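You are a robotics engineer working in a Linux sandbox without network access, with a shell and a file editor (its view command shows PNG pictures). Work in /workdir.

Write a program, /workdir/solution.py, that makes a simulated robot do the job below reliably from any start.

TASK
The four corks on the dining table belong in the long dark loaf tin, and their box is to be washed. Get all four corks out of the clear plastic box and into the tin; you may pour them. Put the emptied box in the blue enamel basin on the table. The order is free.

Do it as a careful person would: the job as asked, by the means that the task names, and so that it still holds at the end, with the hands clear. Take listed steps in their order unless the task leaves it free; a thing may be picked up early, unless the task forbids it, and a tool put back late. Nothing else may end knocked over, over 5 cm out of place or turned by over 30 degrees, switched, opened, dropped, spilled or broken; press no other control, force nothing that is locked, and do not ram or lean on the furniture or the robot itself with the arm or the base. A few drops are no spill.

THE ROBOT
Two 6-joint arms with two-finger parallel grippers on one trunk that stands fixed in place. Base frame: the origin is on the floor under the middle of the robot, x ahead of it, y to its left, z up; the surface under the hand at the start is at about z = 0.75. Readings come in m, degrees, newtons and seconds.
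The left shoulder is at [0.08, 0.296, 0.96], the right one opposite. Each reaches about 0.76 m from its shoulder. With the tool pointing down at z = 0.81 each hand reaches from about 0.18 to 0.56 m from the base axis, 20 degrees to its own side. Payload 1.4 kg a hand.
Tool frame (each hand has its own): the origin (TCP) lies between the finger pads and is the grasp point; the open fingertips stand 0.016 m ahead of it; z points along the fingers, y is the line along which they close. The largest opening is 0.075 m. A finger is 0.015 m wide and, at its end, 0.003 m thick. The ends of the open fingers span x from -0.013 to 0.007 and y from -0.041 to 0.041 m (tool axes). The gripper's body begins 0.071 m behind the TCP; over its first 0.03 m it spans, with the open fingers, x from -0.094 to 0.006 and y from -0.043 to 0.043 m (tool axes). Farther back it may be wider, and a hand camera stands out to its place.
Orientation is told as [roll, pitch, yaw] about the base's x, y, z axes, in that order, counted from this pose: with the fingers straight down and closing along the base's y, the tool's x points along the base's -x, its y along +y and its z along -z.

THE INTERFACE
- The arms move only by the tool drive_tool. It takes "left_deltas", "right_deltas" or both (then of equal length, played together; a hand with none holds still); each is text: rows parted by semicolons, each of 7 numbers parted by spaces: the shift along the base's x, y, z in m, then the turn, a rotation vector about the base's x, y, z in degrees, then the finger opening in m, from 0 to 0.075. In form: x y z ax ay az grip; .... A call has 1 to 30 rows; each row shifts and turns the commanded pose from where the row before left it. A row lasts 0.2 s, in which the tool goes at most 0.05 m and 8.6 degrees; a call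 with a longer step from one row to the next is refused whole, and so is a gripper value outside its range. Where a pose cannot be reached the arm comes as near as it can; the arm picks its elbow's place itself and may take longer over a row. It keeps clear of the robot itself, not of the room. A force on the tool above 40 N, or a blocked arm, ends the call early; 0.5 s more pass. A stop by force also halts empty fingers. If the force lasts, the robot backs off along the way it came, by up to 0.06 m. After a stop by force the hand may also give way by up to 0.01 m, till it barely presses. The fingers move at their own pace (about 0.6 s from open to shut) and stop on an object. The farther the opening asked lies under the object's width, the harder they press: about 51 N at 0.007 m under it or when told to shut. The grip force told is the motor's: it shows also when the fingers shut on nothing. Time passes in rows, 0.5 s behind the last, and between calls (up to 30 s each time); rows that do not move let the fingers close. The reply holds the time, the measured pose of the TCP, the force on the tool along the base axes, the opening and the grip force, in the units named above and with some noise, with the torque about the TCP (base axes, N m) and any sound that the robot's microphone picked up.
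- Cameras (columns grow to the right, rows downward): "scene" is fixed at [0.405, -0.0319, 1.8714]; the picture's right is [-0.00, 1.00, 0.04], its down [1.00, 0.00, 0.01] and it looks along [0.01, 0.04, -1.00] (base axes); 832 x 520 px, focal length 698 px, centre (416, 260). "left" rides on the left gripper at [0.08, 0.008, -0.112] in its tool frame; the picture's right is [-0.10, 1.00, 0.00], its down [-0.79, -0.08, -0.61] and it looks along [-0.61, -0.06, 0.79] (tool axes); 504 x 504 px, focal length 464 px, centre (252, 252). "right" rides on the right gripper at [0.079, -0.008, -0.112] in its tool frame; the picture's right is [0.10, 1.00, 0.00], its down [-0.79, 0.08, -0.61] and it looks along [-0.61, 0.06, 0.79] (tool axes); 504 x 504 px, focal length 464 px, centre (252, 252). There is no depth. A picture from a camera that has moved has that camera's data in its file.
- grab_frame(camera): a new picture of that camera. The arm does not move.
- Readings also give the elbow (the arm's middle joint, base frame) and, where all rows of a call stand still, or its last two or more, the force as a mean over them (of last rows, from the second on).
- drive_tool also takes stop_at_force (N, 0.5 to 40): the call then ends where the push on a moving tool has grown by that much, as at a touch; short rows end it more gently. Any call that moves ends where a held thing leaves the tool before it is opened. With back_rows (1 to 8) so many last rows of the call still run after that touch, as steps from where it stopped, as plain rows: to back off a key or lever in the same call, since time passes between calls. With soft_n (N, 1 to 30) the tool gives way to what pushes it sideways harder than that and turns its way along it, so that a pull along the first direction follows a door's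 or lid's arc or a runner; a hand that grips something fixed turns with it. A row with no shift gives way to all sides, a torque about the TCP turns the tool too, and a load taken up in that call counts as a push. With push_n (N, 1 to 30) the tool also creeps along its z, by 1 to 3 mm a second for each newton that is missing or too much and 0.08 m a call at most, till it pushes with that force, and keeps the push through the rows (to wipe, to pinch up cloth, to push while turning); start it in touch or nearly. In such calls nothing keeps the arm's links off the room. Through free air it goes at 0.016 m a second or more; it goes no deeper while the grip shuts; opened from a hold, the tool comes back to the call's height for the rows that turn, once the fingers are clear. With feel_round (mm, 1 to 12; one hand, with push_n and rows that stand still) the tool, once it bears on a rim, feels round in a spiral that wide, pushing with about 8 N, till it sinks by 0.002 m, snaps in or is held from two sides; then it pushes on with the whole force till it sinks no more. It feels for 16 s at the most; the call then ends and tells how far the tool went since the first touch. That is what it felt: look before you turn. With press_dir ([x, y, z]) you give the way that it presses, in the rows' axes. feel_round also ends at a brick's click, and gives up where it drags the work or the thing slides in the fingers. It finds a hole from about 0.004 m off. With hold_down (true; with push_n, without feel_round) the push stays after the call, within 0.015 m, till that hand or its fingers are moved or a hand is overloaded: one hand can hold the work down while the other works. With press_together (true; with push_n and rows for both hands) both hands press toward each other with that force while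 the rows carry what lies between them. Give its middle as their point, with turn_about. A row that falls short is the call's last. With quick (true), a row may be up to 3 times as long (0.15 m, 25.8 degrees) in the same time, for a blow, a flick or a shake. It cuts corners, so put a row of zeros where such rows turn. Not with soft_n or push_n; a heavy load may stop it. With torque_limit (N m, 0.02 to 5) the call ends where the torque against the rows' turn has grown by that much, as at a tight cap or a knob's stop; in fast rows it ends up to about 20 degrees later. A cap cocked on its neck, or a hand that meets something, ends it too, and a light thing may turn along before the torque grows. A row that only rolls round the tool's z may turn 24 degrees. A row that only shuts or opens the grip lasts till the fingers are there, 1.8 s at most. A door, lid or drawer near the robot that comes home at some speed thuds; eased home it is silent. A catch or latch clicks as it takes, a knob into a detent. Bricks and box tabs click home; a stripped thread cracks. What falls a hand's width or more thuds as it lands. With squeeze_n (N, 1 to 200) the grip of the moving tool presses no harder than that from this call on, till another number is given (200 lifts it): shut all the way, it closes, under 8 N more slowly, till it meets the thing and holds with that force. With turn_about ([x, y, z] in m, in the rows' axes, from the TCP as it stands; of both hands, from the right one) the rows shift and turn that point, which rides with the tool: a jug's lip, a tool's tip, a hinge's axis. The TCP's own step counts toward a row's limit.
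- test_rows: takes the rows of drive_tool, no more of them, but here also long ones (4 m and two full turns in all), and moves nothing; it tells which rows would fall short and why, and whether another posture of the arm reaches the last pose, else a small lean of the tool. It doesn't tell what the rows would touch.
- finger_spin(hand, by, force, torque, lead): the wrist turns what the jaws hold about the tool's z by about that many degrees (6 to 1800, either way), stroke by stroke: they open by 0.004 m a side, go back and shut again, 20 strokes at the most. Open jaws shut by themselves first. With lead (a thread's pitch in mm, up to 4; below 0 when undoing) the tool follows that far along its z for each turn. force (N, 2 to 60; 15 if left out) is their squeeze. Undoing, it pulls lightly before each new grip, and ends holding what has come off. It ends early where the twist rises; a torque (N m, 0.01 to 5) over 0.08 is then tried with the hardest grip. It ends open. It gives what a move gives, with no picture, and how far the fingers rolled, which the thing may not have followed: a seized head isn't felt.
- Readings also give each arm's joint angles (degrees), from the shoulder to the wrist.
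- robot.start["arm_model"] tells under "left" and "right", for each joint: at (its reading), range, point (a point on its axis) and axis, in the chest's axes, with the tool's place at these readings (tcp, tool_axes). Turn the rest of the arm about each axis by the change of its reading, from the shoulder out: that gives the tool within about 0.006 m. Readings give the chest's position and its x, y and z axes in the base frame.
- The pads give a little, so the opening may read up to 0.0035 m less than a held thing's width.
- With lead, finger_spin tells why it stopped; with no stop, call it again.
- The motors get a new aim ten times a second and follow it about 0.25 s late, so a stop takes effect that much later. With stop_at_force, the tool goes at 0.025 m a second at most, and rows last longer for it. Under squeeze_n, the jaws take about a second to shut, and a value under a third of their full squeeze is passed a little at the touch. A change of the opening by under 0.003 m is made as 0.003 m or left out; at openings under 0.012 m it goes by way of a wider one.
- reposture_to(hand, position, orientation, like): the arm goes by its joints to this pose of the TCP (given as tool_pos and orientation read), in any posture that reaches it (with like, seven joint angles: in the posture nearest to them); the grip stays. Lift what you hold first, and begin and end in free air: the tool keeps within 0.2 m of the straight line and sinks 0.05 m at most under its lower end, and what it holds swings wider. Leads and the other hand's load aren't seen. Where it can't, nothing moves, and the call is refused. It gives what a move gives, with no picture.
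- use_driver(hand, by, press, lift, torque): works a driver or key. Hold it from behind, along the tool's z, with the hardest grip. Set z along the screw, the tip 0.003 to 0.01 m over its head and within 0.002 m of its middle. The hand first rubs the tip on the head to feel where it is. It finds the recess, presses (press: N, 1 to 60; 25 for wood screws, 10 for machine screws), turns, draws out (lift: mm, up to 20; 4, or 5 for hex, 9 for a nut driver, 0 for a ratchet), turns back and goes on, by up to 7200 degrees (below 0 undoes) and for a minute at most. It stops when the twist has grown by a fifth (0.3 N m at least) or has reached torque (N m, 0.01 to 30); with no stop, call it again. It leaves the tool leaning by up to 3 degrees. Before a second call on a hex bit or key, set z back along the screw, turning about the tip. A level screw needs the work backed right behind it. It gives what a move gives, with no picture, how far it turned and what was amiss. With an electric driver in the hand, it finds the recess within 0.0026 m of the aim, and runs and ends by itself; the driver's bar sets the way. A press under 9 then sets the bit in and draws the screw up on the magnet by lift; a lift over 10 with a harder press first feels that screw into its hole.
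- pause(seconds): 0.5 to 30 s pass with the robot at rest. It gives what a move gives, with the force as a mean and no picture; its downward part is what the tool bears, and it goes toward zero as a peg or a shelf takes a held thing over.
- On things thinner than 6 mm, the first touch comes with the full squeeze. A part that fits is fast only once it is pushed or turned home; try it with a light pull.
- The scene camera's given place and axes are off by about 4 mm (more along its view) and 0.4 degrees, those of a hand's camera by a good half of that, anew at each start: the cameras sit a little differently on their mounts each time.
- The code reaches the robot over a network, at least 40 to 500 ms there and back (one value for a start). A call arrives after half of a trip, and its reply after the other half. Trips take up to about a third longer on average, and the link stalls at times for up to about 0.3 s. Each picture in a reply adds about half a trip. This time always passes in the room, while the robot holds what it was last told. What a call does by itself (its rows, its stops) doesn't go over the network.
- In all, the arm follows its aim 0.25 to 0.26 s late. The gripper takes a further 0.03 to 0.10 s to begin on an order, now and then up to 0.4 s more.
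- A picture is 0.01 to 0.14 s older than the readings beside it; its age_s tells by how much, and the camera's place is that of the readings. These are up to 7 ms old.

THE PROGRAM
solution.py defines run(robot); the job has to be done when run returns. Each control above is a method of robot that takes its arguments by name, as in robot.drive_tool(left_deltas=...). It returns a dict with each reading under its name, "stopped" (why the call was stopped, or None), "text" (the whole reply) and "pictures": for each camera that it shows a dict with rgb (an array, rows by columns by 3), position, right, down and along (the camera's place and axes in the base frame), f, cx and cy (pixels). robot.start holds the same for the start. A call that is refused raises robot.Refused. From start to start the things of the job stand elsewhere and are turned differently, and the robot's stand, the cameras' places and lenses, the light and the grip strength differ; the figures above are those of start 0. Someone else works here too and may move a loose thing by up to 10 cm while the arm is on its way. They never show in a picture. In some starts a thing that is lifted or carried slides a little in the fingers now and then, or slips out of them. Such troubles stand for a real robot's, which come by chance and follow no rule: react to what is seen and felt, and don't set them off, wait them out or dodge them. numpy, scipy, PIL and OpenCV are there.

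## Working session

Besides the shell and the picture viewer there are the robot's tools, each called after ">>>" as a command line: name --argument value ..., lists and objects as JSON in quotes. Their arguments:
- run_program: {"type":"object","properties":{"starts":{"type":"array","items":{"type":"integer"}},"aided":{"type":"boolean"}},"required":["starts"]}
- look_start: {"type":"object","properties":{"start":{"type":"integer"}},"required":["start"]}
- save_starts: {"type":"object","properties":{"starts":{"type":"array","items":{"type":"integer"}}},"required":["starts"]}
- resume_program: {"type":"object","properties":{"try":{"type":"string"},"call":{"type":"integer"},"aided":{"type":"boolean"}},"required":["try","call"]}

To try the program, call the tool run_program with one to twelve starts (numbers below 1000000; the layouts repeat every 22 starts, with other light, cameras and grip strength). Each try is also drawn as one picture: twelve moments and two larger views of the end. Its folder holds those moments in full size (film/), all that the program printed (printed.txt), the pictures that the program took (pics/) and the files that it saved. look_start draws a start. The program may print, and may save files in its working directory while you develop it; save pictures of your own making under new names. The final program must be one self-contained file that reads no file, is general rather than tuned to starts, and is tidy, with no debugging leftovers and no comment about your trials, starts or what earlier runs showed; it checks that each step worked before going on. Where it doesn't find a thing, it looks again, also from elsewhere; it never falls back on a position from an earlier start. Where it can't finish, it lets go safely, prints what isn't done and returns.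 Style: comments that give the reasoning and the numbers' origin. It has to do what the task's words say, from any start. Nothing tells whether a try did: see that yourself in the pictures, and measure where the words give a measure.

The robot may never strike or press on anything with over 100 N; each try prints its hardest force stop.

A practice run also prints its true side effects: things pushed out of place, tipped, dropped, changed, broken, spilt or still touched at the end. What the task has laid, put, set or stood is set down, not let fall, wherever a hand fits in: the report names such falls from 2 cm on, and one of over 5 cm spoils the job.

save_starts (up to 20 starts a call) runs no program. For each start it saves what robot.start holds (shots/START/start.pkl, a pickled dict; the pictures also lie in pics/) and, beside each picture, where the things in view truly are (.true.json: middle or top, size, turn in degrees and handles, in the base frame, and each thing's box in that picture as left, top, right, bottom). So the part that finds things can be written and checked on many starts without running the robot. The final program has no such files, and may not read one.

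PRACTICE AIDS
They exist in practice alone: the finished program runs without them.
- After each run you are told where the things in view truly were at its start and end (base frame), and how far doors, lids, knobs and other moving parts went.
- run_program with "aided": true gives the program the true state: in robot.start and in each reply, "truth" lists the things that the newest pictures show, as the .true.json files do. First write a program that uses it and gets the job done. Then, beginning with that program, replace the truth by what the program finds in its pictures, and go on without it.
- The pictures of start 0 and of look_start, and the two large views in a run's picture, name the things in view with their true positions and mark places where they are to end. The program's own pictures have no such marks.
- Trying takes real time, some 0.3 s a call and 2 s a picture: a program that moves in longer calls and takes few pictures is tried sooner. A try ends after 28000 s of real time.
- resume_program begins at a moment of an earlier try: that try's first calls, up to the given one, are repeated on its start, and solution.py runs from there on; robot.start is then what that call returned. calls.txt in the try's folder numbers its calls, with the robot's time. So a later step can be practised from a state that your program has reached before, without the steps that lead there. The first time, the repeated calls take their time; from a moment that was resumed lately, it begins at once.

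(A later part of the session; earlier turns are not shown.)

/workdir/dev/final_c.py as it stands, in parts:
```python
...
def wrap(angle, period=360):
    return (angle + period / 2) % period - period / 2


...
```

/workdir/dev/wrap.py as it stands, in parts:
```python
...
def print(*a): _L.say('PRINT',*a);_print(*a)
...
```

>>> run_program --starts '[94996,94997,94998,94999,95000,95001,95002,95003,95004,95005,95006]' --aided true

```text
start 94996: the program ran to its end; ended at 63 s after 24 calls; force stops 0; side effects: food box is still touched; picture: runs/033_start94996/film.png
truly, at the start (base frame, m): cork middle [0.5, 0.06, 0.768], turned 90.0 degrees; loaf tin middle [0.476, -0.185, 0.785], turned 49.0 degrees; cork middle [0.5, 0.12, 0.768], turned 90.0 degrees; cork middle [0.44, 0.06, 0.768], turned 90.0 degrees; cork middle [0.44, 0.12, 0.768], turned 90.0 degrees; food box middle [0.47, 0.09, 0.785], turned 90.0 degrees; enamel basin middle [0.49, 0.35, 0.786], turned 90.0 degrees
truly, at the end (base frame, m): cork middle [0.446, -0.232, 0.768], turned 127.0 degrees; loaf tin middle [0.476, -0.185, 0.785], turned 49.0 degrees; cork middle [0.518, -0.105, 0.768], turned -155.0 degrees; cork middle [0.524, -0.141, 0.768], turned -19.0 degrees; cork middle [0.441, -0.179, 0.768], turned 34.0 degrees; food box middle [0.483, -0.196, 0.944], turned -150.0 degrees; enamel basin middle [0.49, 0.35, 0.786], turned 90.0 degrees; pepper shaker middle [0.65, -0.16, 0.792], turned 90.0 degrees; salt shaker middle [0.65, -0.22, 0.792], turned 90.0 degrees; tumbler middle [0.83, -0.32, 0.808], turned 90.0 degrees; tumbler middle [0.81, 0.08, 0.808], turned 90.0 degrees; fork middle [0.55, -0.48, 0.752], turned 90.0 degrees; supper plate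 middle [0.7, -0.48, 0.761], turned 90.0 degrees; napkin middle [0.41, -0.5, 0.752], its own corners [[0.486, -0.577, 0.751], [0.487, -0.57, 0.752], [0.482, -0.572, 0.753], [0.48, -0.573, 0.754]], 26% lying open

start 94997: the program ran to its end; ended at 60 s after 24 calls; force stops 0; side effects: food box is still touched; picture: runs/033_start94997/film.png
truly, at the start (base frame, m): cork middle [0.55, -0.04, 0.768], turned 90.0 degrees; loaf tin middle [0.444, -0.312, 0.785], turned 9.0 degrees; cork middle [0.55, 0.02, 0.768], turned 90.0 degrees; cork middle [0.49, -0.04, 0.768], turned 90.0 degrees; cork middle [0.49, 0.02, 0.768], turned 90.0 degrees; food box middle [0.52, -0.01, 0.785], turned 90.0 degrees; enamel basin middle [0.54, 0.25, 0.786], turned 90.0 degrees
truly, at the end (base frame, m): cork middle [0.428, -0.313, 0.768], turned -20.0 degrees; loaf tin middle [0.444, -0.312, 0.785], turned 9.0 degrees; cork middle [0.52, -0.334, 0.768], turned 121.0 degrees; cork middle [0.405, -0.296, 0.768], turned -140.0 degrees; cork middle [0.516, -0.304, 0.768], turned 133.0 degrees; food box middle [0.449, -0.325, 0.929], turned -177.0 degrees; enamel basin middle [0.54, 0.25, 0.786], turned 90.0 degrees; salt shaker middle [0.7, -0.32, 0.792], turned 90.0 degrees; pepper shaker middle [0.7, -0.26, 0.792], turned 90.0 degrees; fork middle [0.6, -0.58, 0.752], turned 90.0 degrees; napkin middle [0.46, -0.6, 0.752], its own corners [[0.536, -0.677, 0.751], [0.537, -0.67, 0.752], [0.531, -0.672, 0.753], [0.53, -0.673, 0.754]], 26% lying open; supper plate middle [0.75, -0.58, 0.761], turned 90.0 degrees; tumbler middle [0.88, -0.42, 0.808], turned 90.0 degrees

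start 94998: the program ran to its end; ended at 53 s after 24 calls; force stops 0; side effects: food box is still touched; picture: runs/033_start94998/film.png
truly, at the start (base frame, m): cork middle [0.5, 0.01, 0.768], turned 90.0 degrees; loaf tin middle [0.383, -0.192, 0.785], turned -161.0 degrees; cork middle [0.5, 0.07, 0.768], turned 90.0 degrees; cork middle [0.44, 0.01, 0.768], turned 90.0 degrees; cork middle [0.44, 0.07, 0.768], turned 90.0 degrees; food box middle [0.47, 0.04, 0.785], turned 90.0 degrees; enamel basin middle [0.49, 0.3, 0.786], turned 90.0 degrees
truly, at the end (base frame, m): cork middle [0.321, -0.241, 0.768], turned 130.0 degrees; loaf tin middle [0.383, -0.192, 0.785], turned -161.0 degrees; cork middle [0.384, -0.163, 0.768], turned -159.0 degrees; cork middle [0.471, -0.161, 0.768], turned -147.0 degrees; cork middle [0.319, -0.206, 0.768], turned 67.0 degrees; food box middle [0.388, -0.213, 0.929], turned -158.0 degrees; enamel basin middle [0.49, 0.3, 0.786], turned 90.0 degrees; pepper shaker middle [0.65, -0.21, 0.792], turned 90.0 degrees; salt shaker middle [0.65, -0.27, 0.792], turned 90.0 degrees; fork middle [0.55, -0.53, 0.752], turned 90.0 degrees; napkin middle [0.41, -0.55, 0.752], its own corners [[0.486, -0.627, 0.751], [0.487, -0.62, 0.752], [0.482, -0.622, 0.753], [0.48, -0.623, 0.754]], 26% lying open; tumbler middle [0.81, 0.03, 0.808], turned 90.0 degrees; tumbler middle [0.83, -0.37, 0.808], turned 90.0 degrees

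start 94999: the program ran to its end; ended at 49 s after 25 calls; force stops 0; side effects: food box is still touched; picture: runs/033_start94999/film.png
truly, at the start (base frame, m): cork middle [0.5, 0.01, 0.768], turned 90.0 degrees; loaf tin middle [0.432, -0.296, 0.785], turned 91.0 degrees; cork middle [0.5, 0.07, 0.768], turned 90.0 degrees; cork middle [0.44, 0.01, 0.768], turned 90.0 degrees; cork middle [0.44, 0.07, 0.768], turned 90.0 degrees; food box middle [0.47, 0.04, 0.785], turned 90.0 degrees; enamel basin middle [0.49, 0.3, 0.786], turned 90.0 degrees
truly, at the end (base frame, m): cork middle [0.401, -0.362, 0.768], turned 126.0 degrees; loaf tin middle [0.432, -0.296, 0.785], turned 91.0 degrees; cork middle [0.456, -0.386, 0.768], turned 171.0 degrees; cork middle [0.465, -0.32, 0.768], turned 132.0 degrees; cork middle [0.422, -0.385, 0.768], turned 41.0 degrees; food box middle [0.422, -0.269, 0.918], turned -5.0 degrees; enamel basin middle [0.49, 0.3, 0.786], turned 90.0 degrees; salt shaker middle [0.65, -0.27, 0.792], turned 90.0 degrees; pepper shaker middle [0.65, -0.21, 0.792], turned 90.0 degrees; fork middle [0.55, -0.53, 0.752], turned 90.0 degrees; napkin middle [0.41, -0.55, 0.752], its own corners [[0.486, -0.627, 0.751], [0.487, -0.62, 0.752], [0.482, -0.622, 0.753], [0.48, -0.623, 0.754]], 26% lying open; tumbler middle [0.83, -0.37, 0.808], turned 90.0 degrees

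start 95000: the program ran to its end; ended at 48 s after 24 calls; force stops 0; side effects: food box is still touched; picture: runs/033_start95000/film.png
truly, at the start (base frame, m): cork middle [0.55, -0.04, 0.768], turned 90.0 degrees; loaf tin middle [0.46, -0.306, 0.785], turned -111.0 degrees; cork middle [0.55, 0.02, 0.768], turned 90.0 degrees; cork middle [0.49, -0.04, 0.768], turned 90.0 degrees; cork middle [0.49, 0.02, 0.768], turned 90.0 degrees; food box middle [0.52, -0.01, 0.785], turned 90.0 degrees; enamel basin middle [0.54, 0.25, 0.786], turned 90.0 degrees
truly, at the end (base frame, m): loaf tin middle [0.46, -0.306, 0.785], turned -111.0 degrees; cork middle [0.478, -0.336, 0.768], turned -43.0 degrees; cork middle [0.505, -0.267, 0.768], turned -129.0 degrees; food box middle [0.461, -0.325, 0.935], turned -172.0 degrees; enamel basin middle [0.54, 0.25, 0.786], turned 90.0 degrees; salt shaker middle [0.7, -0.32, 0.792], turned 90.0 degrees; pepper shaker middle [0.7, -0.26, 0.792], turned 90.0 degrees; fork middle [0.6, -0.58, 0.752], turned 90.0 degrees; napkin middle [0.46, -0.6, 0.752], its own corners [[0.536, -0.677, 0.751], [0.537, -0.67, 0.752], [0.532, -0.672, 0.753], [0.53, -0.673, 0.754]], 26% lying open; supper plate middle [0.75, -0.58, 0.761], turned 90.0 degrees; tumbler middle [0.88, -0.42, 0.808], turned 90.0 degrees

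start 95001: the program ran to its end; ended at 55 s after 24 calls; force stops 0; side effects: food box is still touched; picture: runs/033_start95001/film.png
truly, at the start (base frame, m): cork middle [0.5, 0.01, 0.768], turned 90.0 degrees; loaf tin middle [0.362, -0.2, 0.785], turned 38.0 degrees; cork middle [0.5, 0.07, 0.768], turned 90.0 degrees; cork middle [0.44, 0.01, 0.768], turned 90.0 degrees; cork middle [0.44, 0.07, 0.768], turned 90.0 degrees; food box middle [0.47, 0.04, 0.785], turned 90.0 degrees; enamel basin middle [0.49, 0.3, 0.786], turned 90.0 degrees
truly, at the end (base frame, m): cork middle [0.435, -0.141, 0.768], turned -93.0 degrees; loaf tin middle [0.362, -0.2, 0.785], turned 38.0 degrees; cork middle [0.325, -0.261, 0.768], turned -154.0 degrees; cork middle [0.293, -0.252, 0.768], turned -115.0 degrees; cork middle [0.343, -0.184, 0.768], turned 41.0 degrees; food box middle [0.361, -0.227, 0.921], turned -43.0 degrees; enamel basin middle [0.49, 0.3, 0.786], turned 90.0 degrees; pepper shaker middle [0.65, -0.21, 0.792], turned 90.0 degrees; salt shaker middle [0.65, -0.27, 0.792], turned 90.0 degrees; napkin middle [0.41, -0.55, 0.752], its own corners [[0.486, -0.627, 0.751], [0.487, -0.62, 0.752], [0.482, -0.622, 0.753], [0.48, -0.623, 0.754]], 26% lying open; fork middle [0.55, -0.53, 0.752], turned 90.0 degrees

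start 95002: the program ran to its end; ended at 50 s after 25 calls; force stops 0; side effects: food box is still touched; picture: runs/033_start95002/film.png
truly, at the start (base frame, m): cork middle [0.45, 0.01, 0.768], turned 90.0 degrees; loaf tin middle [0.424, -0.242, 0.785], turned -122.0 degrees; cork middle [0.45, 0.07, 0.768], turned 90.0 degrees; cork middle [0.39, 0.01, 0.768], turned 90.0 degrees; cork middle [0.39, 0.07, 0.768], turned 90.0 degrees; food box middle [0.42, 0.04, 0.785], turned 90.0 degrees; enamel basin middle [0.44, 0.3, 0.786], turned 90.0 degrees; pepper shaker middle [0.6, -0.21, 0.792], turned 90.0 degrees
truly, at the end (base frame, m): cork middle [0.417, -0.293, 0.768], turned 15.0 degrees; loaf tin middle [0.424, -0.242, 0.785], turned -122.0 degrees; cork middle [0.352, -0.307, 0.768], turned 56.0 degrees; cork middle [0.398, -0.33, 0.768], turned -73.0 degrees; cork middle [0.421, -0.258, 0.768], turned 67.0 degrees; food box middle [0.41, -0.222, 0.925], turned 0.0 degrees; enamel basin middle [0.44, 0.3, 0.786], turned 90.0 degrees; salt shaker middle [0.6, -0.27, 0.792], turned 90.0 degrees; pepper shaker middle [0.6, -0.21, 0.792], turned 90.0 degrees; tumbler middle [0.78, -0.37, 0.808], turned 90.0 degrees; napkin middle [0.36, -0.55, 0.752], its own corners [[0.436, -0.627, 0.751], [0.437, -0.62, 0.752], [0.431, -0.622, 0.753], [0.43, -0.623, 0.754]], 26% lying open; supper plate middle [0.65, -0.53, 0.761], turned 90.0 degrees; tumbler middle [0.76, 0.03, 0.808], turned 90.0 degrees

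start 95003: the program ran to its end; ended at 57 s after 25 calls; force stops 0; side effects: food box is still touched; picture: runs/033_start95003/film.png
truly, at the start (base frame, m): cork middle [0.55, 0.06, 0.768], turned 90.0 degrees; loaf tin middle [0.46, -0.287, 0.785], turned 177.0 degrees; cork middle [0.55, 0.12, 0.768], turned 90.0 degrees; cork middle [0.49, 0.06, 0.768], turned 90.0 degrees; cork middle [0.49, 0.12, 0.768], turned 90.0 degrees; food box middle [0.52, 0.09, 0.785], turned 90.0 degrees; enamel basin middle [0.54, 0.35, 0.786], turned 90.0 degrees
truly, at the end (base frame, m): cork middle [0.544, -0.32, 0.768], turned 156.0 degrees; loaf tin middle [0.46, -0.287, 0.785], turned 177.0 degrees; cork middle [0.482, -0.273, 0.768], turned -166.0 degrees; cork middle [0.417, -0.314, 0.768], turned 144.0 degrees; cork middle [0.382, -0.315, 0.768], turned 71.0 degrees; food box middle [0.46, -0.267, 0.919], turned 65.0 degrees; enamel basin middle [0.54, 0.35, 0.786], turned 90.0 degrees; salt shaker middle [0.7, -0.22, 0.792], turned 90.0 degrees; pepper shaker middle [0.7, -0.16, 0.792], turned 90.0 degrees; fork middle [0.6, -0.48, 0.752], turned 90.0 degrees; napkin middle [0.46, -0.5, 0.752], its own corners [[0.536, -0.577, 0.751], [0.537, -0.57, 0.752], [0.532, -0.572, 0.753], [0.53, -0.573, 0.754]], 26% lying open; supper plate middle [0.75, -0.48, 0.761], turned 90.0 degrees; tumbler middle [0.88, -0.32, 0.808], turned 90.0 degrees

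start 95004: the program ran to its end; ended at 49 s after 24 calls; force stops 0; side effects: food box is still touched; picture: runs/033_start95004/film.png
truly, at the start (base frame, m): cork middle [0.5, -0.04, 0.768], turned 90.0 degrees; loaf tin middle [0.409, -0.361, 0.785], turned -60.0 degrees; cork middle [0.5, 0.02, 0.768], turned 90.0 degrees; cork middle [0.44, -0.04, 0.768], turned 90.0 degrees; cork middle [0.44, 0.02, 0.768], turned 90.0 degrees; food box middle [0.47, -0.01, 0.785], turned 90.0 degrees; enamel basin middle [0.49, 0.25, 0.786], turned 90.0 degrees; pepper shaker middle [0.65, -0.26, 0.792], turned 90.0 degrees
truly, at the end (base frame, m): cork middle [0.425, -0.345, 0.768], turned -83.0 degrees; loaf tin middle [0.409, -0.361, 0.785], turned -60.0 degrees; cork middle [0.436, -0.452, 0.768], turned -54.0 degrees; cork middle [0.429, -0.41, 0.768], turned 89.0 degrees; cork middle [0.413, -0.373, 0.768], turned -111.0 degrees; food box middle [0.416, -0.348, 0.948], turned -20.0 degrees; enamel basin middle [0.49, 0.25, 0.786], turned 90.0 degrees; salt shaker middle [0.65, -0.32, 0.792], turned 90.0 degrees; pepper shaker middle [0.65, -0.26, 0.792], turned 90.0 degrees; fork middle [0.55, -0.58, 0.752], turned 90.0 degrees; napkin middle [0.41, -0.6, 0.752], its own corners [[0.486, -0.677, 0.751], [0.487, -0.67, 0.752], [0.482, -0.672, 0.753], [0.48, -0.673, 0.754]], 26% lying open; supper plate middle [0.7, -0.58, 0.761], turned 90.0 degrees; tumbler middle [0.83, -0.42, 0.808], turned 90.0 degrees

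start 95005: the program ran to its end; ended at 49 s after 25 calls; force stops 0; side effects: food box is still touched; picture: runs/033_start95005/film.png
truly, at the start (base frame, m): cork middle [0.45, 0.01, 0.768], turned 90.0 degrees; loaf tin middle [0.413, -0.2, 0.785], turned 52.0 degrees; cork middle [0.45, 0.07, 0.768], turned 90.0 degrees; cork middle [0.39, 0.01, 0.768], turned 90.0 degrees; cork middle [0.39, 0.07, 0.768], turned 90.0 degrees; food box middle [0.42, 0.04, 0.785], turned 90.0 degrees; enamel basin middle [0.44, 0.3, 0.786], turned 90.0 degrees; pepper shaker middle [0.6, -0.21, 0.792], turned 90.0 degrees; salt shaker middle [0.6, -0.27, 0.792], turned 90.0 degrees
truly, at the end (base frame, m): cork middle [0.373, -0.207, 0.772], turned -57.0 degrees; loaf tin middle [0.413, -0.2, 0.785], turned 52.0 degrees; cork middle [0.387, -0.279, 0.768], turned 164.0 degrees; cork middle [0.392, -0.251, 0.768], turned 59.0 degrees; cork middle [0.447, -0.171, 0.768], turned -107.0 degrees; food box middle [0.413, -0.199, 0.933], turned 9.0 degrees; enamel basin middle [0.44, 0.3, 0.786], turned 90.0 degrees; pepper shaker middle [0.6, -0.21, 0.792], turned 90.0 degrees; salt shaker middle [0.6, -0.27, 0.792], turned 90.0 degrees; tumbler middle [0.76, 0.03, 0.808], turned 90.0 degrees; tumbler middle [0.78, -0.37, 0.808], turned 90.0 degrees; fork middle [0.5, -0.53, 0.752], turned 90.0 degrees; supper plate middle [0.65, -0.53, 0.761], turned 90.0 degrees; napkin middle [0.36, -0.55, 0.752], its own corners [[0.436, -0.627, 0.751], [0.437, -0.62, 0.752], [0.431, -0.622, 0.753], [0.43, -0.623, 0.754]], 26% lying open

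start 95006: the program ran to its end; ended at 47 s after 25 calls; force stops 0; side effects: food box is still touched; picture: runs/033_start95006/film.png
truly, at the start (base frame, m): cork middle [0.5, 0.06, 0.768], turned 90.0 degrees; loaf tin middle [0.363, -0.153, 0.785], turned -122.0 degrees; cork middle [0.5, 0.12, 0.768], turned 90.0 degrees; cork middle [0.44, 0.06, 0.768], turned 90.0 degrees; cork middle [0.44, 0.12, 0.768], turned 90.0 degrees; food box middle [0.47, 0.09, 0.785], turned 90.0 degrees; enamel basin middle [0.49, 0.35, 0.786], turned 90.0 degrees
truly, at the end (base frame, m): cork middle [0.346, -0.187, 0.768], turned -88.0 degrees; loaf tin middle [0.363, -0.153, 0.785], turned -122.0 degrees; cork middle [0.386, -0.171, 0.768], turned -52.0 degrees; cork middle [0.344, -0.216, 0.768], turned 83.0 degrees; cork middle [0.339, -0.243, 0.768], turned 107.0 degrees; food box middle [0.351, -0.136, 0.912], turned 24.0 degrees; enamel basin middle [0.49, 0.35, 0.786], turned 90.0 degrees; pepper shaker middle [0.65, -0.16, 0.792], turned 90.0 degrees; salt shaker middle [0.65, -0.22, 0.792], turned 90.0 degrees; napkin middle [0.41, -0.5, 0.752], its own corners [[0.486, -0.577, 0.751], [0.487, -0.57, 0.752], [0.482, -0.572, 0.753], [0.48, -0.573, 0.754]], 26% lying open; fork middle [0.55, -0.48, 0.752], turned 90.0 degrees
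```

>>> run_program --starts '[95007,95008,95009,95010,95011,95012,95013,95014,95015,95016,95017]' --aided true

```text
start 95007: the program ran to its end; ended at 48 s after 25 calls; force stops 0; side effects: food box is still touched; picture: runs/034_start95007/film.png
truly, at the start (base frame, m): cork middle [0.45, 0.01, 0.768], turned 90.0 degrees; loaf tin middle [0.442, -0.18, 0.785], turned 100.0 degrees; cork middle [0.45, 0.07, 0.768], turned 90.0 degrees; cork middle [0.39, 0.01, 0.768], turned 90.0 degrees; cork middle [0.39, 0.07, 0.768], turned 90.0 degrees; food box middle [0.42, 0.04, 0.785], turned 90.0 degrees; enamel basin middle [0.44, 0.3, 0.786], turned 90.0 degrees; pepper shaker middle [0.6, -0.21, 0.792], turned 90.0 degrees
truly, at the end (base frame, m): cork middle [0.426, -0.196, 0.768], turned -21.0 degrees; loaf tin middle [0.442, -0.18, 0.785], turned 100.0 degrees; cork middle [0.476, -0.205, 0.768], turned -143.0 degrees; cork middle [0.454, -0.269, 0.774], turned 5.0 degrees; cork middle [0.482, -0.26, 0.768], turned -17.0 degrees; food box middle [0.432, -0.154, 0.923], turned 13.0 degrees; enamel basin middle [0.44, 0.3, 0.786], turned 90.0 degrees; pepper shaker middle [0.6, -0.21, 0.792], turned 90.0 degrees; salt shaker middle [0.6, -0.27, 0.792], turned 90.0 degrees; tumbler middle [0.76, 0.03, 0.808], turned 90.0 degrees; fork middle [0.5, -0.53, 0.752], turned 90.0 degrees

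start 95008: the program ran to its end; ended at 52 s after 24 calls; force stops 0; side effects: food box is still touched; picture: runs/034_start95008/film.png
truly, at the start (base frame, m): cork middle [0.45, 0.06, 0.768], turned 90.0 degrees; loaf tin middle [0.316, -0.163, 0.785], turned 128.0 degrees; cork middle [0.45, 0.12, 0.768], turned 90.0 degrees; cork middle [0.39, 0.06, 0.768], turned 90.0 degrees; cork middle [0.39, 0.12, 0.768], turned 90.0 degrees; food box middle [0.42, 0.09, 0.785], turned 90.0 degrees; enamel basin middle [0.44, 0.35, 0.786], turned 90.0 degrees; pepper shaker middle [0.6, -0.16, 0.792], turned 90.0 degrees; salt shaker middle [0.6, -0.22, 0.792], turned 90.0 degrees
truly, at the end (base frame, m): cork middle [0.263, -0.092, 0.768], turned -102.0 degrees; loaf tin middle [0.316, -0.163, 0.785], turned 128.0 degrees; cork middle [0.298, -0.094, 0.768], turned 94.0 degrees; cork middle [0.244, -0.124, 0.768], turned 72.0 degrees; cork middle [0.365, -0.18, 0.768], turned -79.0 degrees; food box middle [0.317, -0.179, 0.912], turned -150.0 degrees; enamel basin middle [0.44, 0.35, 0.786], turned 90.0 degrees; pepper shaker middle [0.6, -0.16, 0.792], turned 90.0 degrees; salt shaker middle [0.6, -0.22, 0.792], turned 90.0 degrees; napkin middle [0.36, -0.5, 0.752], its own corners [[0.436, -0.577, 0.751], [0.437, -0.57, 0.752], [0.431, -0.572, 0.753], [0.43, -0.573, 0.754]], 26% lying open; fork middle [0.5, -0.48, 0.752], turned 90.0 degrees

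start 95009: the program ran to its end; ended at 58 s after 25 calls; force stops 0; side effects: food box is still touched; picture: runs/034_start95009/film.png
truly, at the start (base frame, m): cork middle [0.5, 0.06, 0.768], turned 90.0 degrees; loaf tin middle [0.393, -0.139, 0.785], turned -96.0 degrees; cork middle [0.5, 0.12, 0.768], turned 90.0 degrees; cork middle [0.44, 0.06, 0.768], turned 90.0 degrees; cork middle [0.44, 0.12, 0.768], turned 90.0 degrees; food box middle [0.47, 0.09, 0.785], turned 90.0 degrees; enamel basin middle [0.49, 0.35, 0.786], turned 90.0 degrees
truly, at the end (base frame, m): cork middle [0.432, -0.051, 0.768], turned 4.0 degrees; loaf tin middle [0.393, -0.139, 0.785], turned -96.0 degrees; cork middle [0.367, -0.145, 0.768], turned 132.0 degrees; cork middle [0.377, -0.05, 0.768], turned 126.0 degrees; cork middle [0.368, -0.101, 0.768], turned -16.0 degrees; food box middle [0.389, -0.158, 0.923], turned -29.0 degrees; enamel basin middle [0.49, 0.35, 0.786], turned 90.0 degrees; pepper shaker middle [0.65, -0.16, 0.792], turned 90.0 degrees; salt shaker middle [0.65, -0.22, 0.792], turned 90.0 degrees; napkin middle [0.41, -0.5, 0.752], its own corners [[0.486, -0.577, 0.751], [0.487, -0.57, 0.752], [0.482, -0.572, 0.753], [0.48, -0.573, 0.754]], 26% lying open; fork middle [0.55, -0.48, 0.752], turned 90.0 degrees; tumbler middle [0.81, 0.08, 0.808], turned 90.0 degrees

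start 95010: the program ran to its end; ended at 55 s after 24 calls; force stops 0; side effects: food box is still touched; picture: runs/034_start95010/film.png
truly, at the start (base frame, m): cork middle [0.55, 0.01, 0.768], turned 90.0 degrees; loaf tin middle [0.426, -0.284, 0.785], turned -13.0 degrees; cork middle [0.55, 0.07, 0.768], turned 90.0 degrees; cork middle [0.49, 0.01, 0.768], turned 90.0 degrees; cork middle [0.49, 0.07, 0.768], turned 90.0 degrees; food box middle [0.52, 0.04, 0.785], turned 90.0 degrees; enamel basin middle [0.54, 0.3, 0.786], turned 90.0 degrees
truly, at the end (base frame, m): cork middle [0.358, -0.27, 0.768], turned 20.0 degrees; loaf tin middle [0.426, -0.284, 0.785], turned -13.0 degrees; cork middle [0.454, -0.264, 0.768], turned 12.0 degrees; cork middle [0.414, -0.279, 0.768], turned -135.0 degrees; cork middle [0.333, -0.291, 0.768], turned 174.0 degrees; food box middle [0.423, -0.308, 0.925], turned -174.0 degrees; enamel basin middle [0.54, 0.3, 0.786], turned 90.0 degrees; salt shaker middle [0.7, -0.27, 0.792], turned 90.0 degrees; pepper shaker middle [0.7, -0.21, 0.792], turned 90.0 degrees; napkin middle [0.46, -0.55, 0.752], its own corners [[0.536, -0.627, 0.751], [0.537, -0.62, 0.752], [0.531, -0.622, 0.753], [0.53, -0.623, 0.754]], 26% lying open; fork middle [0.6, -0.53, 0.752], turned 90.0 degrees; supper plate middle [0.75, -0.53, 0.761], turned 90.0 degrees

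start 95011: the program ran to its end; ended at 53 s after 24 calls; force stops 0; side effects: food box is still touched; picture: runs/034_start95011/film.png
truly, at the start (base frame, m): cork middle [0.45, 0.06, 0.768], turned 90.0 degrees; loaf tin middle [0.382, -0.221, 0.785], turned 62.0 degrees; cork middle [0.45, 0.12, 0.768], turned 90.0 degrees; cork middle [0.39, 0.06, 0.768], turned 90.0 degrees; cork middle [0.39, 0.12, 0.768], turned 90.0 degrees; food box middle [0.42, 0.09, 0.785], turned 90.0 degrees; enamel basin middle [0.44, 0.35, 0.786], turned 90.0 degrees; pepper shaker middle [0.6, -0.16, 0.792], turned 90.0 degrees; salt shaker middle [0.6, -0.22, 0.792], turned 90.0 degrees
truly, at the end (base frame, m): cork middle [0.43, -0.143, 0.768], turned 52.0 degrees; loaf tin middle [0.382, -0.221, 0.785], turned 62.0 degrees; cork middle [0.359, -0.224, 0.768], turned -125.0 degrees; cork middle [0.414, -0.168, 0.768], turned 43.0 degrees; cork middle [0.409, -0.214, 0.768], turned -87.0 degrees; food box middle [0.38, -0.247, 0.929], turned -160.0 degrees; enamel basin middle [0.44, 0.35, 0.786], turned 90.0 degrees; salt shaker middle [0.6, -0.22, 0.792], turned 90.0 degrees; pepper shaker middle [0.6, -0.16, 0.792], turned 90.0 degrees; fork middle [0.5, -0.48, 0.752], turned 90.0 degrees; napkin middle [0.36, -0.5, 0.752], its own corners [[0.436, -0.577, 0.751], [0.437, -0.57, 0.752], [0.432, -0.572, 0.753], [0.43, -0.573, 0.754]], 26% lying open; supper plate middle [0.65, -0.48, 0.761], turned 90.0 degrees; tumbler middle [0.78, -0.32, 0.808], turned 90.0 degrees

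start 95012: the program ran to its end; ended at 48 s after 24 calls; force stops 0; side effects: food box is still touched; picture: runs/034_start95012/film.png
truly, at the start (base frame, m): cork middle [0.5, -0.04, 0.768], turned 90.0 degrees; loaf tin middle [0.431, -0.301, 0.785], turned 105.0 degrees; cork middle [0.5, 0.02, 0.768], turned 90.0 degrees; cork middle [0.44, -0.04, 0.768], turned 90.0 degrees; cork middle [0.44, 0.02, 0.768], turned 90.0 degrees; food box middle [0.47, -0.01, 0.785], turned 90.0 degrees; enamel basin middle [0.49, 0.25, 0.786], turned 90.0 degrees; pepper shaker middle [0.65, -0.26, 0.792], turned 90.0 degrees; salt shaker middle [0.65, -0.32, 0.792], turned 90.0 degrees
truly, at the end (base frame, m): cork middle [0.445, -0.246, 0.768], turned -102.0 degrees; loaf tin middle [0.431, -0.301, 0.785], turned 105.0 degrees; cork middle [0.404, -0.221, 0.768], turned 148.0 degrees; cork middle [0.413, -0.258, 0.768], turned 150.0 degrees; cork middle [0.382, -0.246, 0.768], turned -163.0 degrees; food box middle [0.43, -0.313, 0.929], turned -171.0 degrees; enamel basin middle [0.49, 0.25, 0.786], turned 90.0 degrees; salt shaker middle [0.65, -0.32, 0.792], turned 90.0 degrees; pepper shaker middle [0.65, -0.26, 0.792], turned 90.0 degrees; fork middle [0.55, -0.58, 0.752], turned 90.0 degrees; napkin middle [0.41, -0.6, 0.752], its own corners [[0.486, -0.677, 0.751], [0.487, -0.67, 0.752], [0.482, -0.672, 0.753], [0.48, -0.673, 0.754]], 26% lying open; tumbler middle [0.83, -0.42, 0.808], turned 90.0 degrees; supper plate middle [0.7, -0.58, 0.761], turned 90.0 degrees; tumbler middle [0.81, -0.02, 0.808], turned 90.0 degrees

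start 95013: the program ran to its end; ended at 54 s after 25 calls; force stops 0; side effects: food box is still touched; picture: runs/034_start95013/film.png
truly, at the start (base frame, m): cork middle [0.45, 0.01, 0.768], turned 90.0 degrees; loaf tin middle [0.399, -0.194, 0.785], turned -133.0 degrees; cork middle [0.45, 0.07, 0.768], turned 90.0 degrees; cork middle [0.39, 0.01, 0.768], turned 90.0 degrees; cork middle [0.39, 0.07, 0.768], turned 90.0 degrees; food box middle [0.42, 0.04, 0.785], turned 90.0 degrees; enamel basin middle [0.44, 0.3, 0.786], turned 90.0 degrees; pepper shaker middle [0.6, -0.21, 0.792], turned 90.0 degrees
truly, at the end (base frame, m): cork middle [0.367, -0.233, 0.768], turned -44.0 degrees; loaf tin middle [0.397, -0.192, 0.785], turned -134.0 degrees; cork middle [0.437, -0.186, 0.768], turned 8.0 degrees; cork middle [0.351, -0.276, 0.768], turned -132.0 degrees; cork middle [0.412, -0.216, 0.768], turned 35.0 degrees; food box middle [0.38, -0.171, 0.912], turned 14.0 degrees; enamel basin middle [0.44, 0.3, 0.786], turned 90.0 degrees; pepper shaker middle [0.6, -0.21, 0.792], turned 90.0 degrees; salt shaker middle [0.6, -0.27, 0.792], turned 90.0 degrees; tumbler middle [0.76, 0.03, 0.808], turned 90.0 degrees; fork middle [0.5, -0.53, 0.752], turned 90.0 degrees; tumbler middle [0.78, -0.37, 0.808], turned 90.0 degrees; napkin middle [0.36, -0.55, 0.752], its own corners [[0.436, -0.627, 0.751], [0.437, -0.62, 0.752], [0.432, -0.622, 0.753], [0.43, -0.623, 0.754]], 26% lying open; supper plate middle [0.65, -0.53, 0.761], turned 90.0 degrees

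start 95014: the program ran to its end; ended at 47 s after 25 calls; force stops 0; side effects: food box is still touched; picture: runs/034_start95014/film.png
truly, at the start (base frame, m): cork middle [0.5, 0.06, 0.768], turned 90.0 degrees; loaf tin middle [0.437, -0.102, 0.785], turned 1.0 degrees; cork middle [0.5, 0.12, 0.768], turned 90.0 degrees; cork middle [0.44, 0.06, 0.768], turned 90.0 degrees; cork middle [0.44, 0.12, 0.768], turned 90.0 degrees; food box middle [0.47, 0.09, 0.785], turned 90.0 degrees; enamel basin middle [0.49, 0.35, 0.786], turned 90.0 degrees
truly, at the end (base frame, m): cork middle [0.426, -0.13, 0.768], turned -46.0 degrees; loaf tin middle [0.437, -0.102, 0.785], turned 1.0 degrees; cork middle [0.42, -0.085, 0.768], turned 174.0 degrees; cork middle [0.489, -0.075, 0.768], turned -36.0 degrees; cork middle [0.524, -0.113, 0.768], turned -166.0 degrees; food box middle [0.429, -0.089, 0.928], turned 17.0 degrees; enamel basin middle [0.49, 0.35, 0.786], turned 90.0 degrees; pepper shaker middle [0.65, -0.16, 0.792], turned 90.0 degrees; salt shaker middle [0.65, -0.22, 0.792], turned 90.0 degrees; tumbler middle [0.81, 0.08, 0.808], turned 90.0 degrees

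start 95015: the program ran to its end; ended at 53 s after 24 calls; force stops 0; side effects: food box is still touched; picture: runs/034_start95015/film.png
truly, at the start (base frame, m): cork middle [0.5, -0.04, 0.768], turned 90.0 degrees; loaf tin middle [0.48, -0.324, 0.785], turned -86.0 degrees; cork middle [0.5, 0.02, 0.768], turned 90.0 degrees; cork middle [0.44, -0.04, 0.768], turned 90.0 degrees; cork middle [0.44, 0.02, 0.768], turned 90.0 degrees; food box middle [0.47, -0.01, 0.785], turned 90.0 degrees; enamel basin middle [0.49, 0.25, 0.786], turned 90.0 degrees; pepper shaker middle [0.65, -0.26, 0.792], turned 90.0 degrees; salt shaker middle [0.65, -0.32, 0.792], turned 90.0 degrees
truly, at the end (base frame, m): cork middle [0.452, -0.387, 0.785], turned -114.0 degrees; loaf tin middle [0.48, -0.324, 0.785], turned -86.0 degrees; cork middle [0.498, -0.384, 0.771], turned 160.0 degrees; cork middle [0.472, -0.372, 0.768], turned 25.0 degrees; food box middle [0.482, -0.313, 0.928], turned -13.0 degrees; enamel basin middle [0.49, 0.25, 0.786], turned 90.0 degrees; salt shaker middle [0.65, -0.32, 0.792], turned 90.0 degrees; pepper shaker middle [0.65, -0.26, 0.792], turned 90.0 degrees; fork middle [0.55, -0.58, 0.752], turned 90.0 degrees; supper plate middle [0.7, -0.58, 0.761], turned 90.0 degrees; napkin middle [0.41, -0.6, 0.752], its own corners [[0.486, -0.677, 0.751], [0.487, -0.67, 0.752], [0.482, -0.672, 0.753], [0.48, -0.673, 0.754]], 26% lying open; tumbler middle [0.81, -0.02, 0.808], turned 90.0 degrees

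start 95016: the program ran to its end; ended at 53 s after 25 calls; force stops 0; side effects: food box is still touched; picture: runs/034_start95016/film.png
truly, at the start (base frame, m): cork middle [0.5, 0.01, 0.768], turned 90.0 degrees; loaf tin middle [0.399, -0.183, 0.785], turned 91.0 degrees; cork middle [0.5, 0.07, 0.768], turned 90.0 degrees; cork middle [0.44, 0.01, 0.768], turned 90.0 degrees; cork middle [0.44, 0.07, 0.768], turned 90.0 degrees; food box middle [0.47, 0.04, 0.785], turned 90.0 degrees; enamel basin middle [0.49, 0.3, 0.786], turned 90.0 degrees
truly, at the end (base frame, m): cork middle [0.406, -0.239, 0.768], turned 31.0 degrees; loaf tin middle [0.399, -0.183, 0.785], turned 91.0 degrees; cork middle [0.371, -0.233, 0.768], turned 60.0 degrees; cork middle [0.402, -0.271, 0.768], turned -16.0 degrees; cork middle [0.425, -0.206, 0.768], turned 32.0 degrees; food box middle [0.381, -0.146, 0.921], turned 14.0 degrees; enamel basin middle [0.49, 0.3, 0.786], turned 90.0 degrees; pepper shaker middle [0.65, -0.21, 0.792], turned 90.0 degrees; salt shaker middle [0.65, -0.27, 0.792], turned 90.0 degrees; tumbler middle [0.81, 0.03, 0.808], turned 90.0 degrees; fork middle [0.55, -0.53, 0.752], turned 90.0 degrees; napkin middle [0.41, -0.55, 0.752], its own corners [[0.486, -0.627, 0.751], [0.487, -0.62, 0.752], [0.481, -0.622, 0.753], [0.48, -0.623, 0.754]], 26% lying open

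start 95017: the program ran to its end; ended at 55 s after 25 calls; force stops 0; side effects: food box is still touched; picture: runs/034_start95017/film.png
truly, at the start (base frame, m): cork middle [0.55, 0.01, 0.768], turned 90.0 degrees; loaf tin middle [0.452, -0.246, 0.785], turned 156.0 degrees; cork middle [0.55, 0.07, 0.768], turned 90.0 degrees; cork middle [0.49, 0.01, 0.768], turned 90.0 degrees; cork middle [0.49, 0.07, 0.768], turned 90.0 degrees; food box middle [0.52, 0.04, 0.785], turned 90.0 degrees; enamel basin middle [0.54, 0.3, 0.786], turned 90.0 degrees
truly, at the end (base frame, m): cork middle [0.448, -0.269, 0.768], turned 5.0 degrees; loaf tin middle [0.452, -0.246, 0.785], turned 156.0 degrees; cork middle [0.505, -0.275, 0.768], turned -128.0 degrees; cork middle [0.481, -0.255, 0.768], turned -107.0 degrees; cork middle [0.476, -0.228, 0.768], turned 153.0 degrees; food box middle [0.438, -0.213, 0.918], turned 4.0 degrees; enamel basin middle [0.54, 0.3, 0.786], turned 90.0 degrees; pepper shaker middle [0.7, -0.21, 0.792], turned 90.0 degrees; salt shaker middle [0.7, -0.27, 0.792], turned 90.0 degrees; fork middle [0.6, -0.53, 0.752], turned 90.0 degrees; napkin middle [0.46, -0.55, 0.752], its own corners [[0.536, -0.627, 0.751], [0.537, -0.62, 0.752], [0.532, -0.622, 0.753], [0.53, -0.623, 0.754]], 26% lying open
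```

```bash
cd /workdir && cp dev/final_c.py solution.py && md5sum solution.py && cat > dev/t31.py <<'E'
import pickle,glob,sys,numpy as np
sys.path.insert(0,'dev')
import final_c as S
rows=[]
for f in sorted(glob.glob('runs/03[34]_start*/peeks.pkl'),key=lambda f:f.split('start')[1]):
    P=pickle.load(open(f,'rb'));s=int(f.split('start')[1].split('/')[0])
    out='%d L%02d grip%s'%(s,s%22,tuple(np.round(x).astype(int).item() if not isinstance(x,str) else x[0] for x in P[0]['grip']))
    for d in P:
        b=[t for t in d['truth'] if t['name']=='food box']
        if not b: out+=' | %s --'%d['label'];continue
        b=b[0];at,ax=d['held'];c=at-0.035*ax[:,2]
        e=(np.array(b['centre'])-c)*1000
        out+=' | %s low %+3.0f dz %+3.0f'%(d['label'][:4],(b['foot_top_z'][0]-0.82)*1000,e[2])
    at,ax=P[2]['held'];tin=P[0]['tin']
    head=np.degrees(np.arctan2(ax[1,2],ax[0,2]))
    n=sum(t['name']=='cork' for t in P[3]['truth'])
    out+=' | angle to tin axis %2.0f corks seen %d'%(abs(S.wrap(head-tin[1],180)),n)
    print(out)
E
python dev/t31.py
```

```text
8fe98035132ef0699dcca676fb6b7c47  solution.py
94996 L00 grip('r', 0, 1, 60) | star low +12 dz -11 | safe low +34 dz +10 | tipp low +34 dz +14 | tugs low +35 dz +15 | angle to tin axis 54 corks seen 4
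94997 L01 grip('r', 0, 1, 60) | star low +44 dz +12 | safe low +32 dz  +9 | tipp low +17 dz  +2 | tugs low +18 dz  +1 | angle to tin axis 69 corks seen 4
94998 L02 grip('r', 0, 1, 60) | star low +41 dz  +9 | safe low +23 dz  +1 | tipp low +14 dz  -3 | tugs low +18 dz  -3 | angle to tin axis 77 corks seen 4
94999 L03 grip('r', 0, -1, 60) | star low +25 dz  -0 | safe low +13 dz  -8 | tipp low  +3 dz -11 | tugs low  +5 dz -12 | angle to tin axis  7 corks seen 4
95000 L04 grip('r', 0, 1, 60) | star low +28 dz  -4 | safe low +27 dz  +4 | tipp low +23 dz  +6 | tugs low +24 dz  +7 | angle to tin axis 13 corks seen 3
95001 L05 grip('r', 90, 1, 60) | star low +31 dz  +1 | safe low +16 dz  -5 | tipp low  +8 dz  -9 | tugs low  +9 dz  -9 | angle to tin axis 58 corks seen 4
95002 L06 grip('r', 0, -1, 60) | star low  +3 dz -13 | safe low +21 dz  -0 | tipp low +13 dz  -3 | tugs low +14 dz  -3 | angle to tin axis 49 corks seen 4
95003 L07 grip('r', 90, -1, 60) | star low +43 dz +11 | safe low +18 dz  -7 | tipp low  +8 dz -11 | tugs low +10 dz -11 | angle to tin axis 76 corks seen 4
95004 L08 grip('r', 360, -1, 60) | star low +17 dz  -5 | safe low +39 dz +18 | tipp low +38 dz +15 | tugs low +40 dz +16 | angle to tin axis 30 corks seen 4
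95005 L09 grip('r', 0, -1, 60) | star low +32 dz +11 | safe low +35 dz +13 | tipp low +19 dz  +4 | tugs low +20 dz  +5 | angle to tin axis 61 corks seen 4
95006 L10 grip('r', 0, -1, 60) | star low +29 dz  +5 | safe low +15 dz  -5 | tipp low  -6 dz -17 | tugs low  -3 dz -16 | angle to tin axis 67 corks seen 4
95007 L11 grip('r', 0, -1, 60) | star low +26 dz  +1 | safe low +21 dz  -0 | tipp low  +8 dz  -6 | tugs low +10 dz  -5 | angle to tin axis 17 corks seen 4
95008 L12 grip('r', 0, 1, 60) | star low +44 dz +15 | safe low  +3 dz -15 | tipp low  -5 dz -23 | tugs low  -1 dz -23 | angle to tin axis 20 corks seen 4
95009 L13 grip('r', 90, 1, 60) | star low +27 dz  +1 | safe low +21 dz  +2 | tipp low  +6 dz  -6 | tugs low  +8 dz  -6 | angle to tin axis 21 corks seen 4
95010 L14 grip('r', 0, 1, 60) | star low +32 dz  +2 | safe low +16 dz  -3 | tipp low +12 dz  -6 | tugs low +13 dz  -6 | angle to tin axis 85 corks seen 4
95011 L15 grip('r', -1, 1, 60) | star low +28 dz  -1 | safe low +20 dz  -1 | tipp low +15 dz  -2 | tugs low +18 dz  -1 | angle to tin axis 31 corks seen 4
95012 L16 grip('r', 0, 1, 60) | star low +39 dz  +5 | safe low +23 dz  -1 | tipp low +21 dz  -1 | tugs low +21 dz  -0 | angle to tin axis 23 corks seen 4
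95013 L17 grip('r', 2, -1, 60) | star low +28 dz  +1 | safe low  +4 dz -15 | tipp low  -2 dz -20 | tugs low  -1 dz -20 | angle to tin axis 69 corks seen 4
95014 L18 grip('r', 360, -1, 60) | star low +27 dz  +2 | safe low +28 dz  +6 | tipp low +17 dz  +2 | tugs low +17 dz  +1 | angle to tin axis 59 corks seen 4
95015 L19 grip('r', -1, -1, 60) | star low +40 dz  +7 | safe low +27 dz  +4 | tipp low +21 dz  +1 | tugs low +21 dz  +1 | angle to tin axis  2 corks seen 4
95016 L20 grip('r', 1, -1, 60) | star low +10 dz -11 | safe low  +9 dz -11 | tipp low  +8 dz  -9 | tugs low +10 dz  -9 | angle to tin axis 28 corks seen 4
95017 L21 grip('r', 0, -1, 60) | star low +34 dz  +8 | safe low +16 dz  -6 | tipp low  +4 dz -11 | tugs low  +7 dz -11 | angle to tin axis 48 corks seen 4
```

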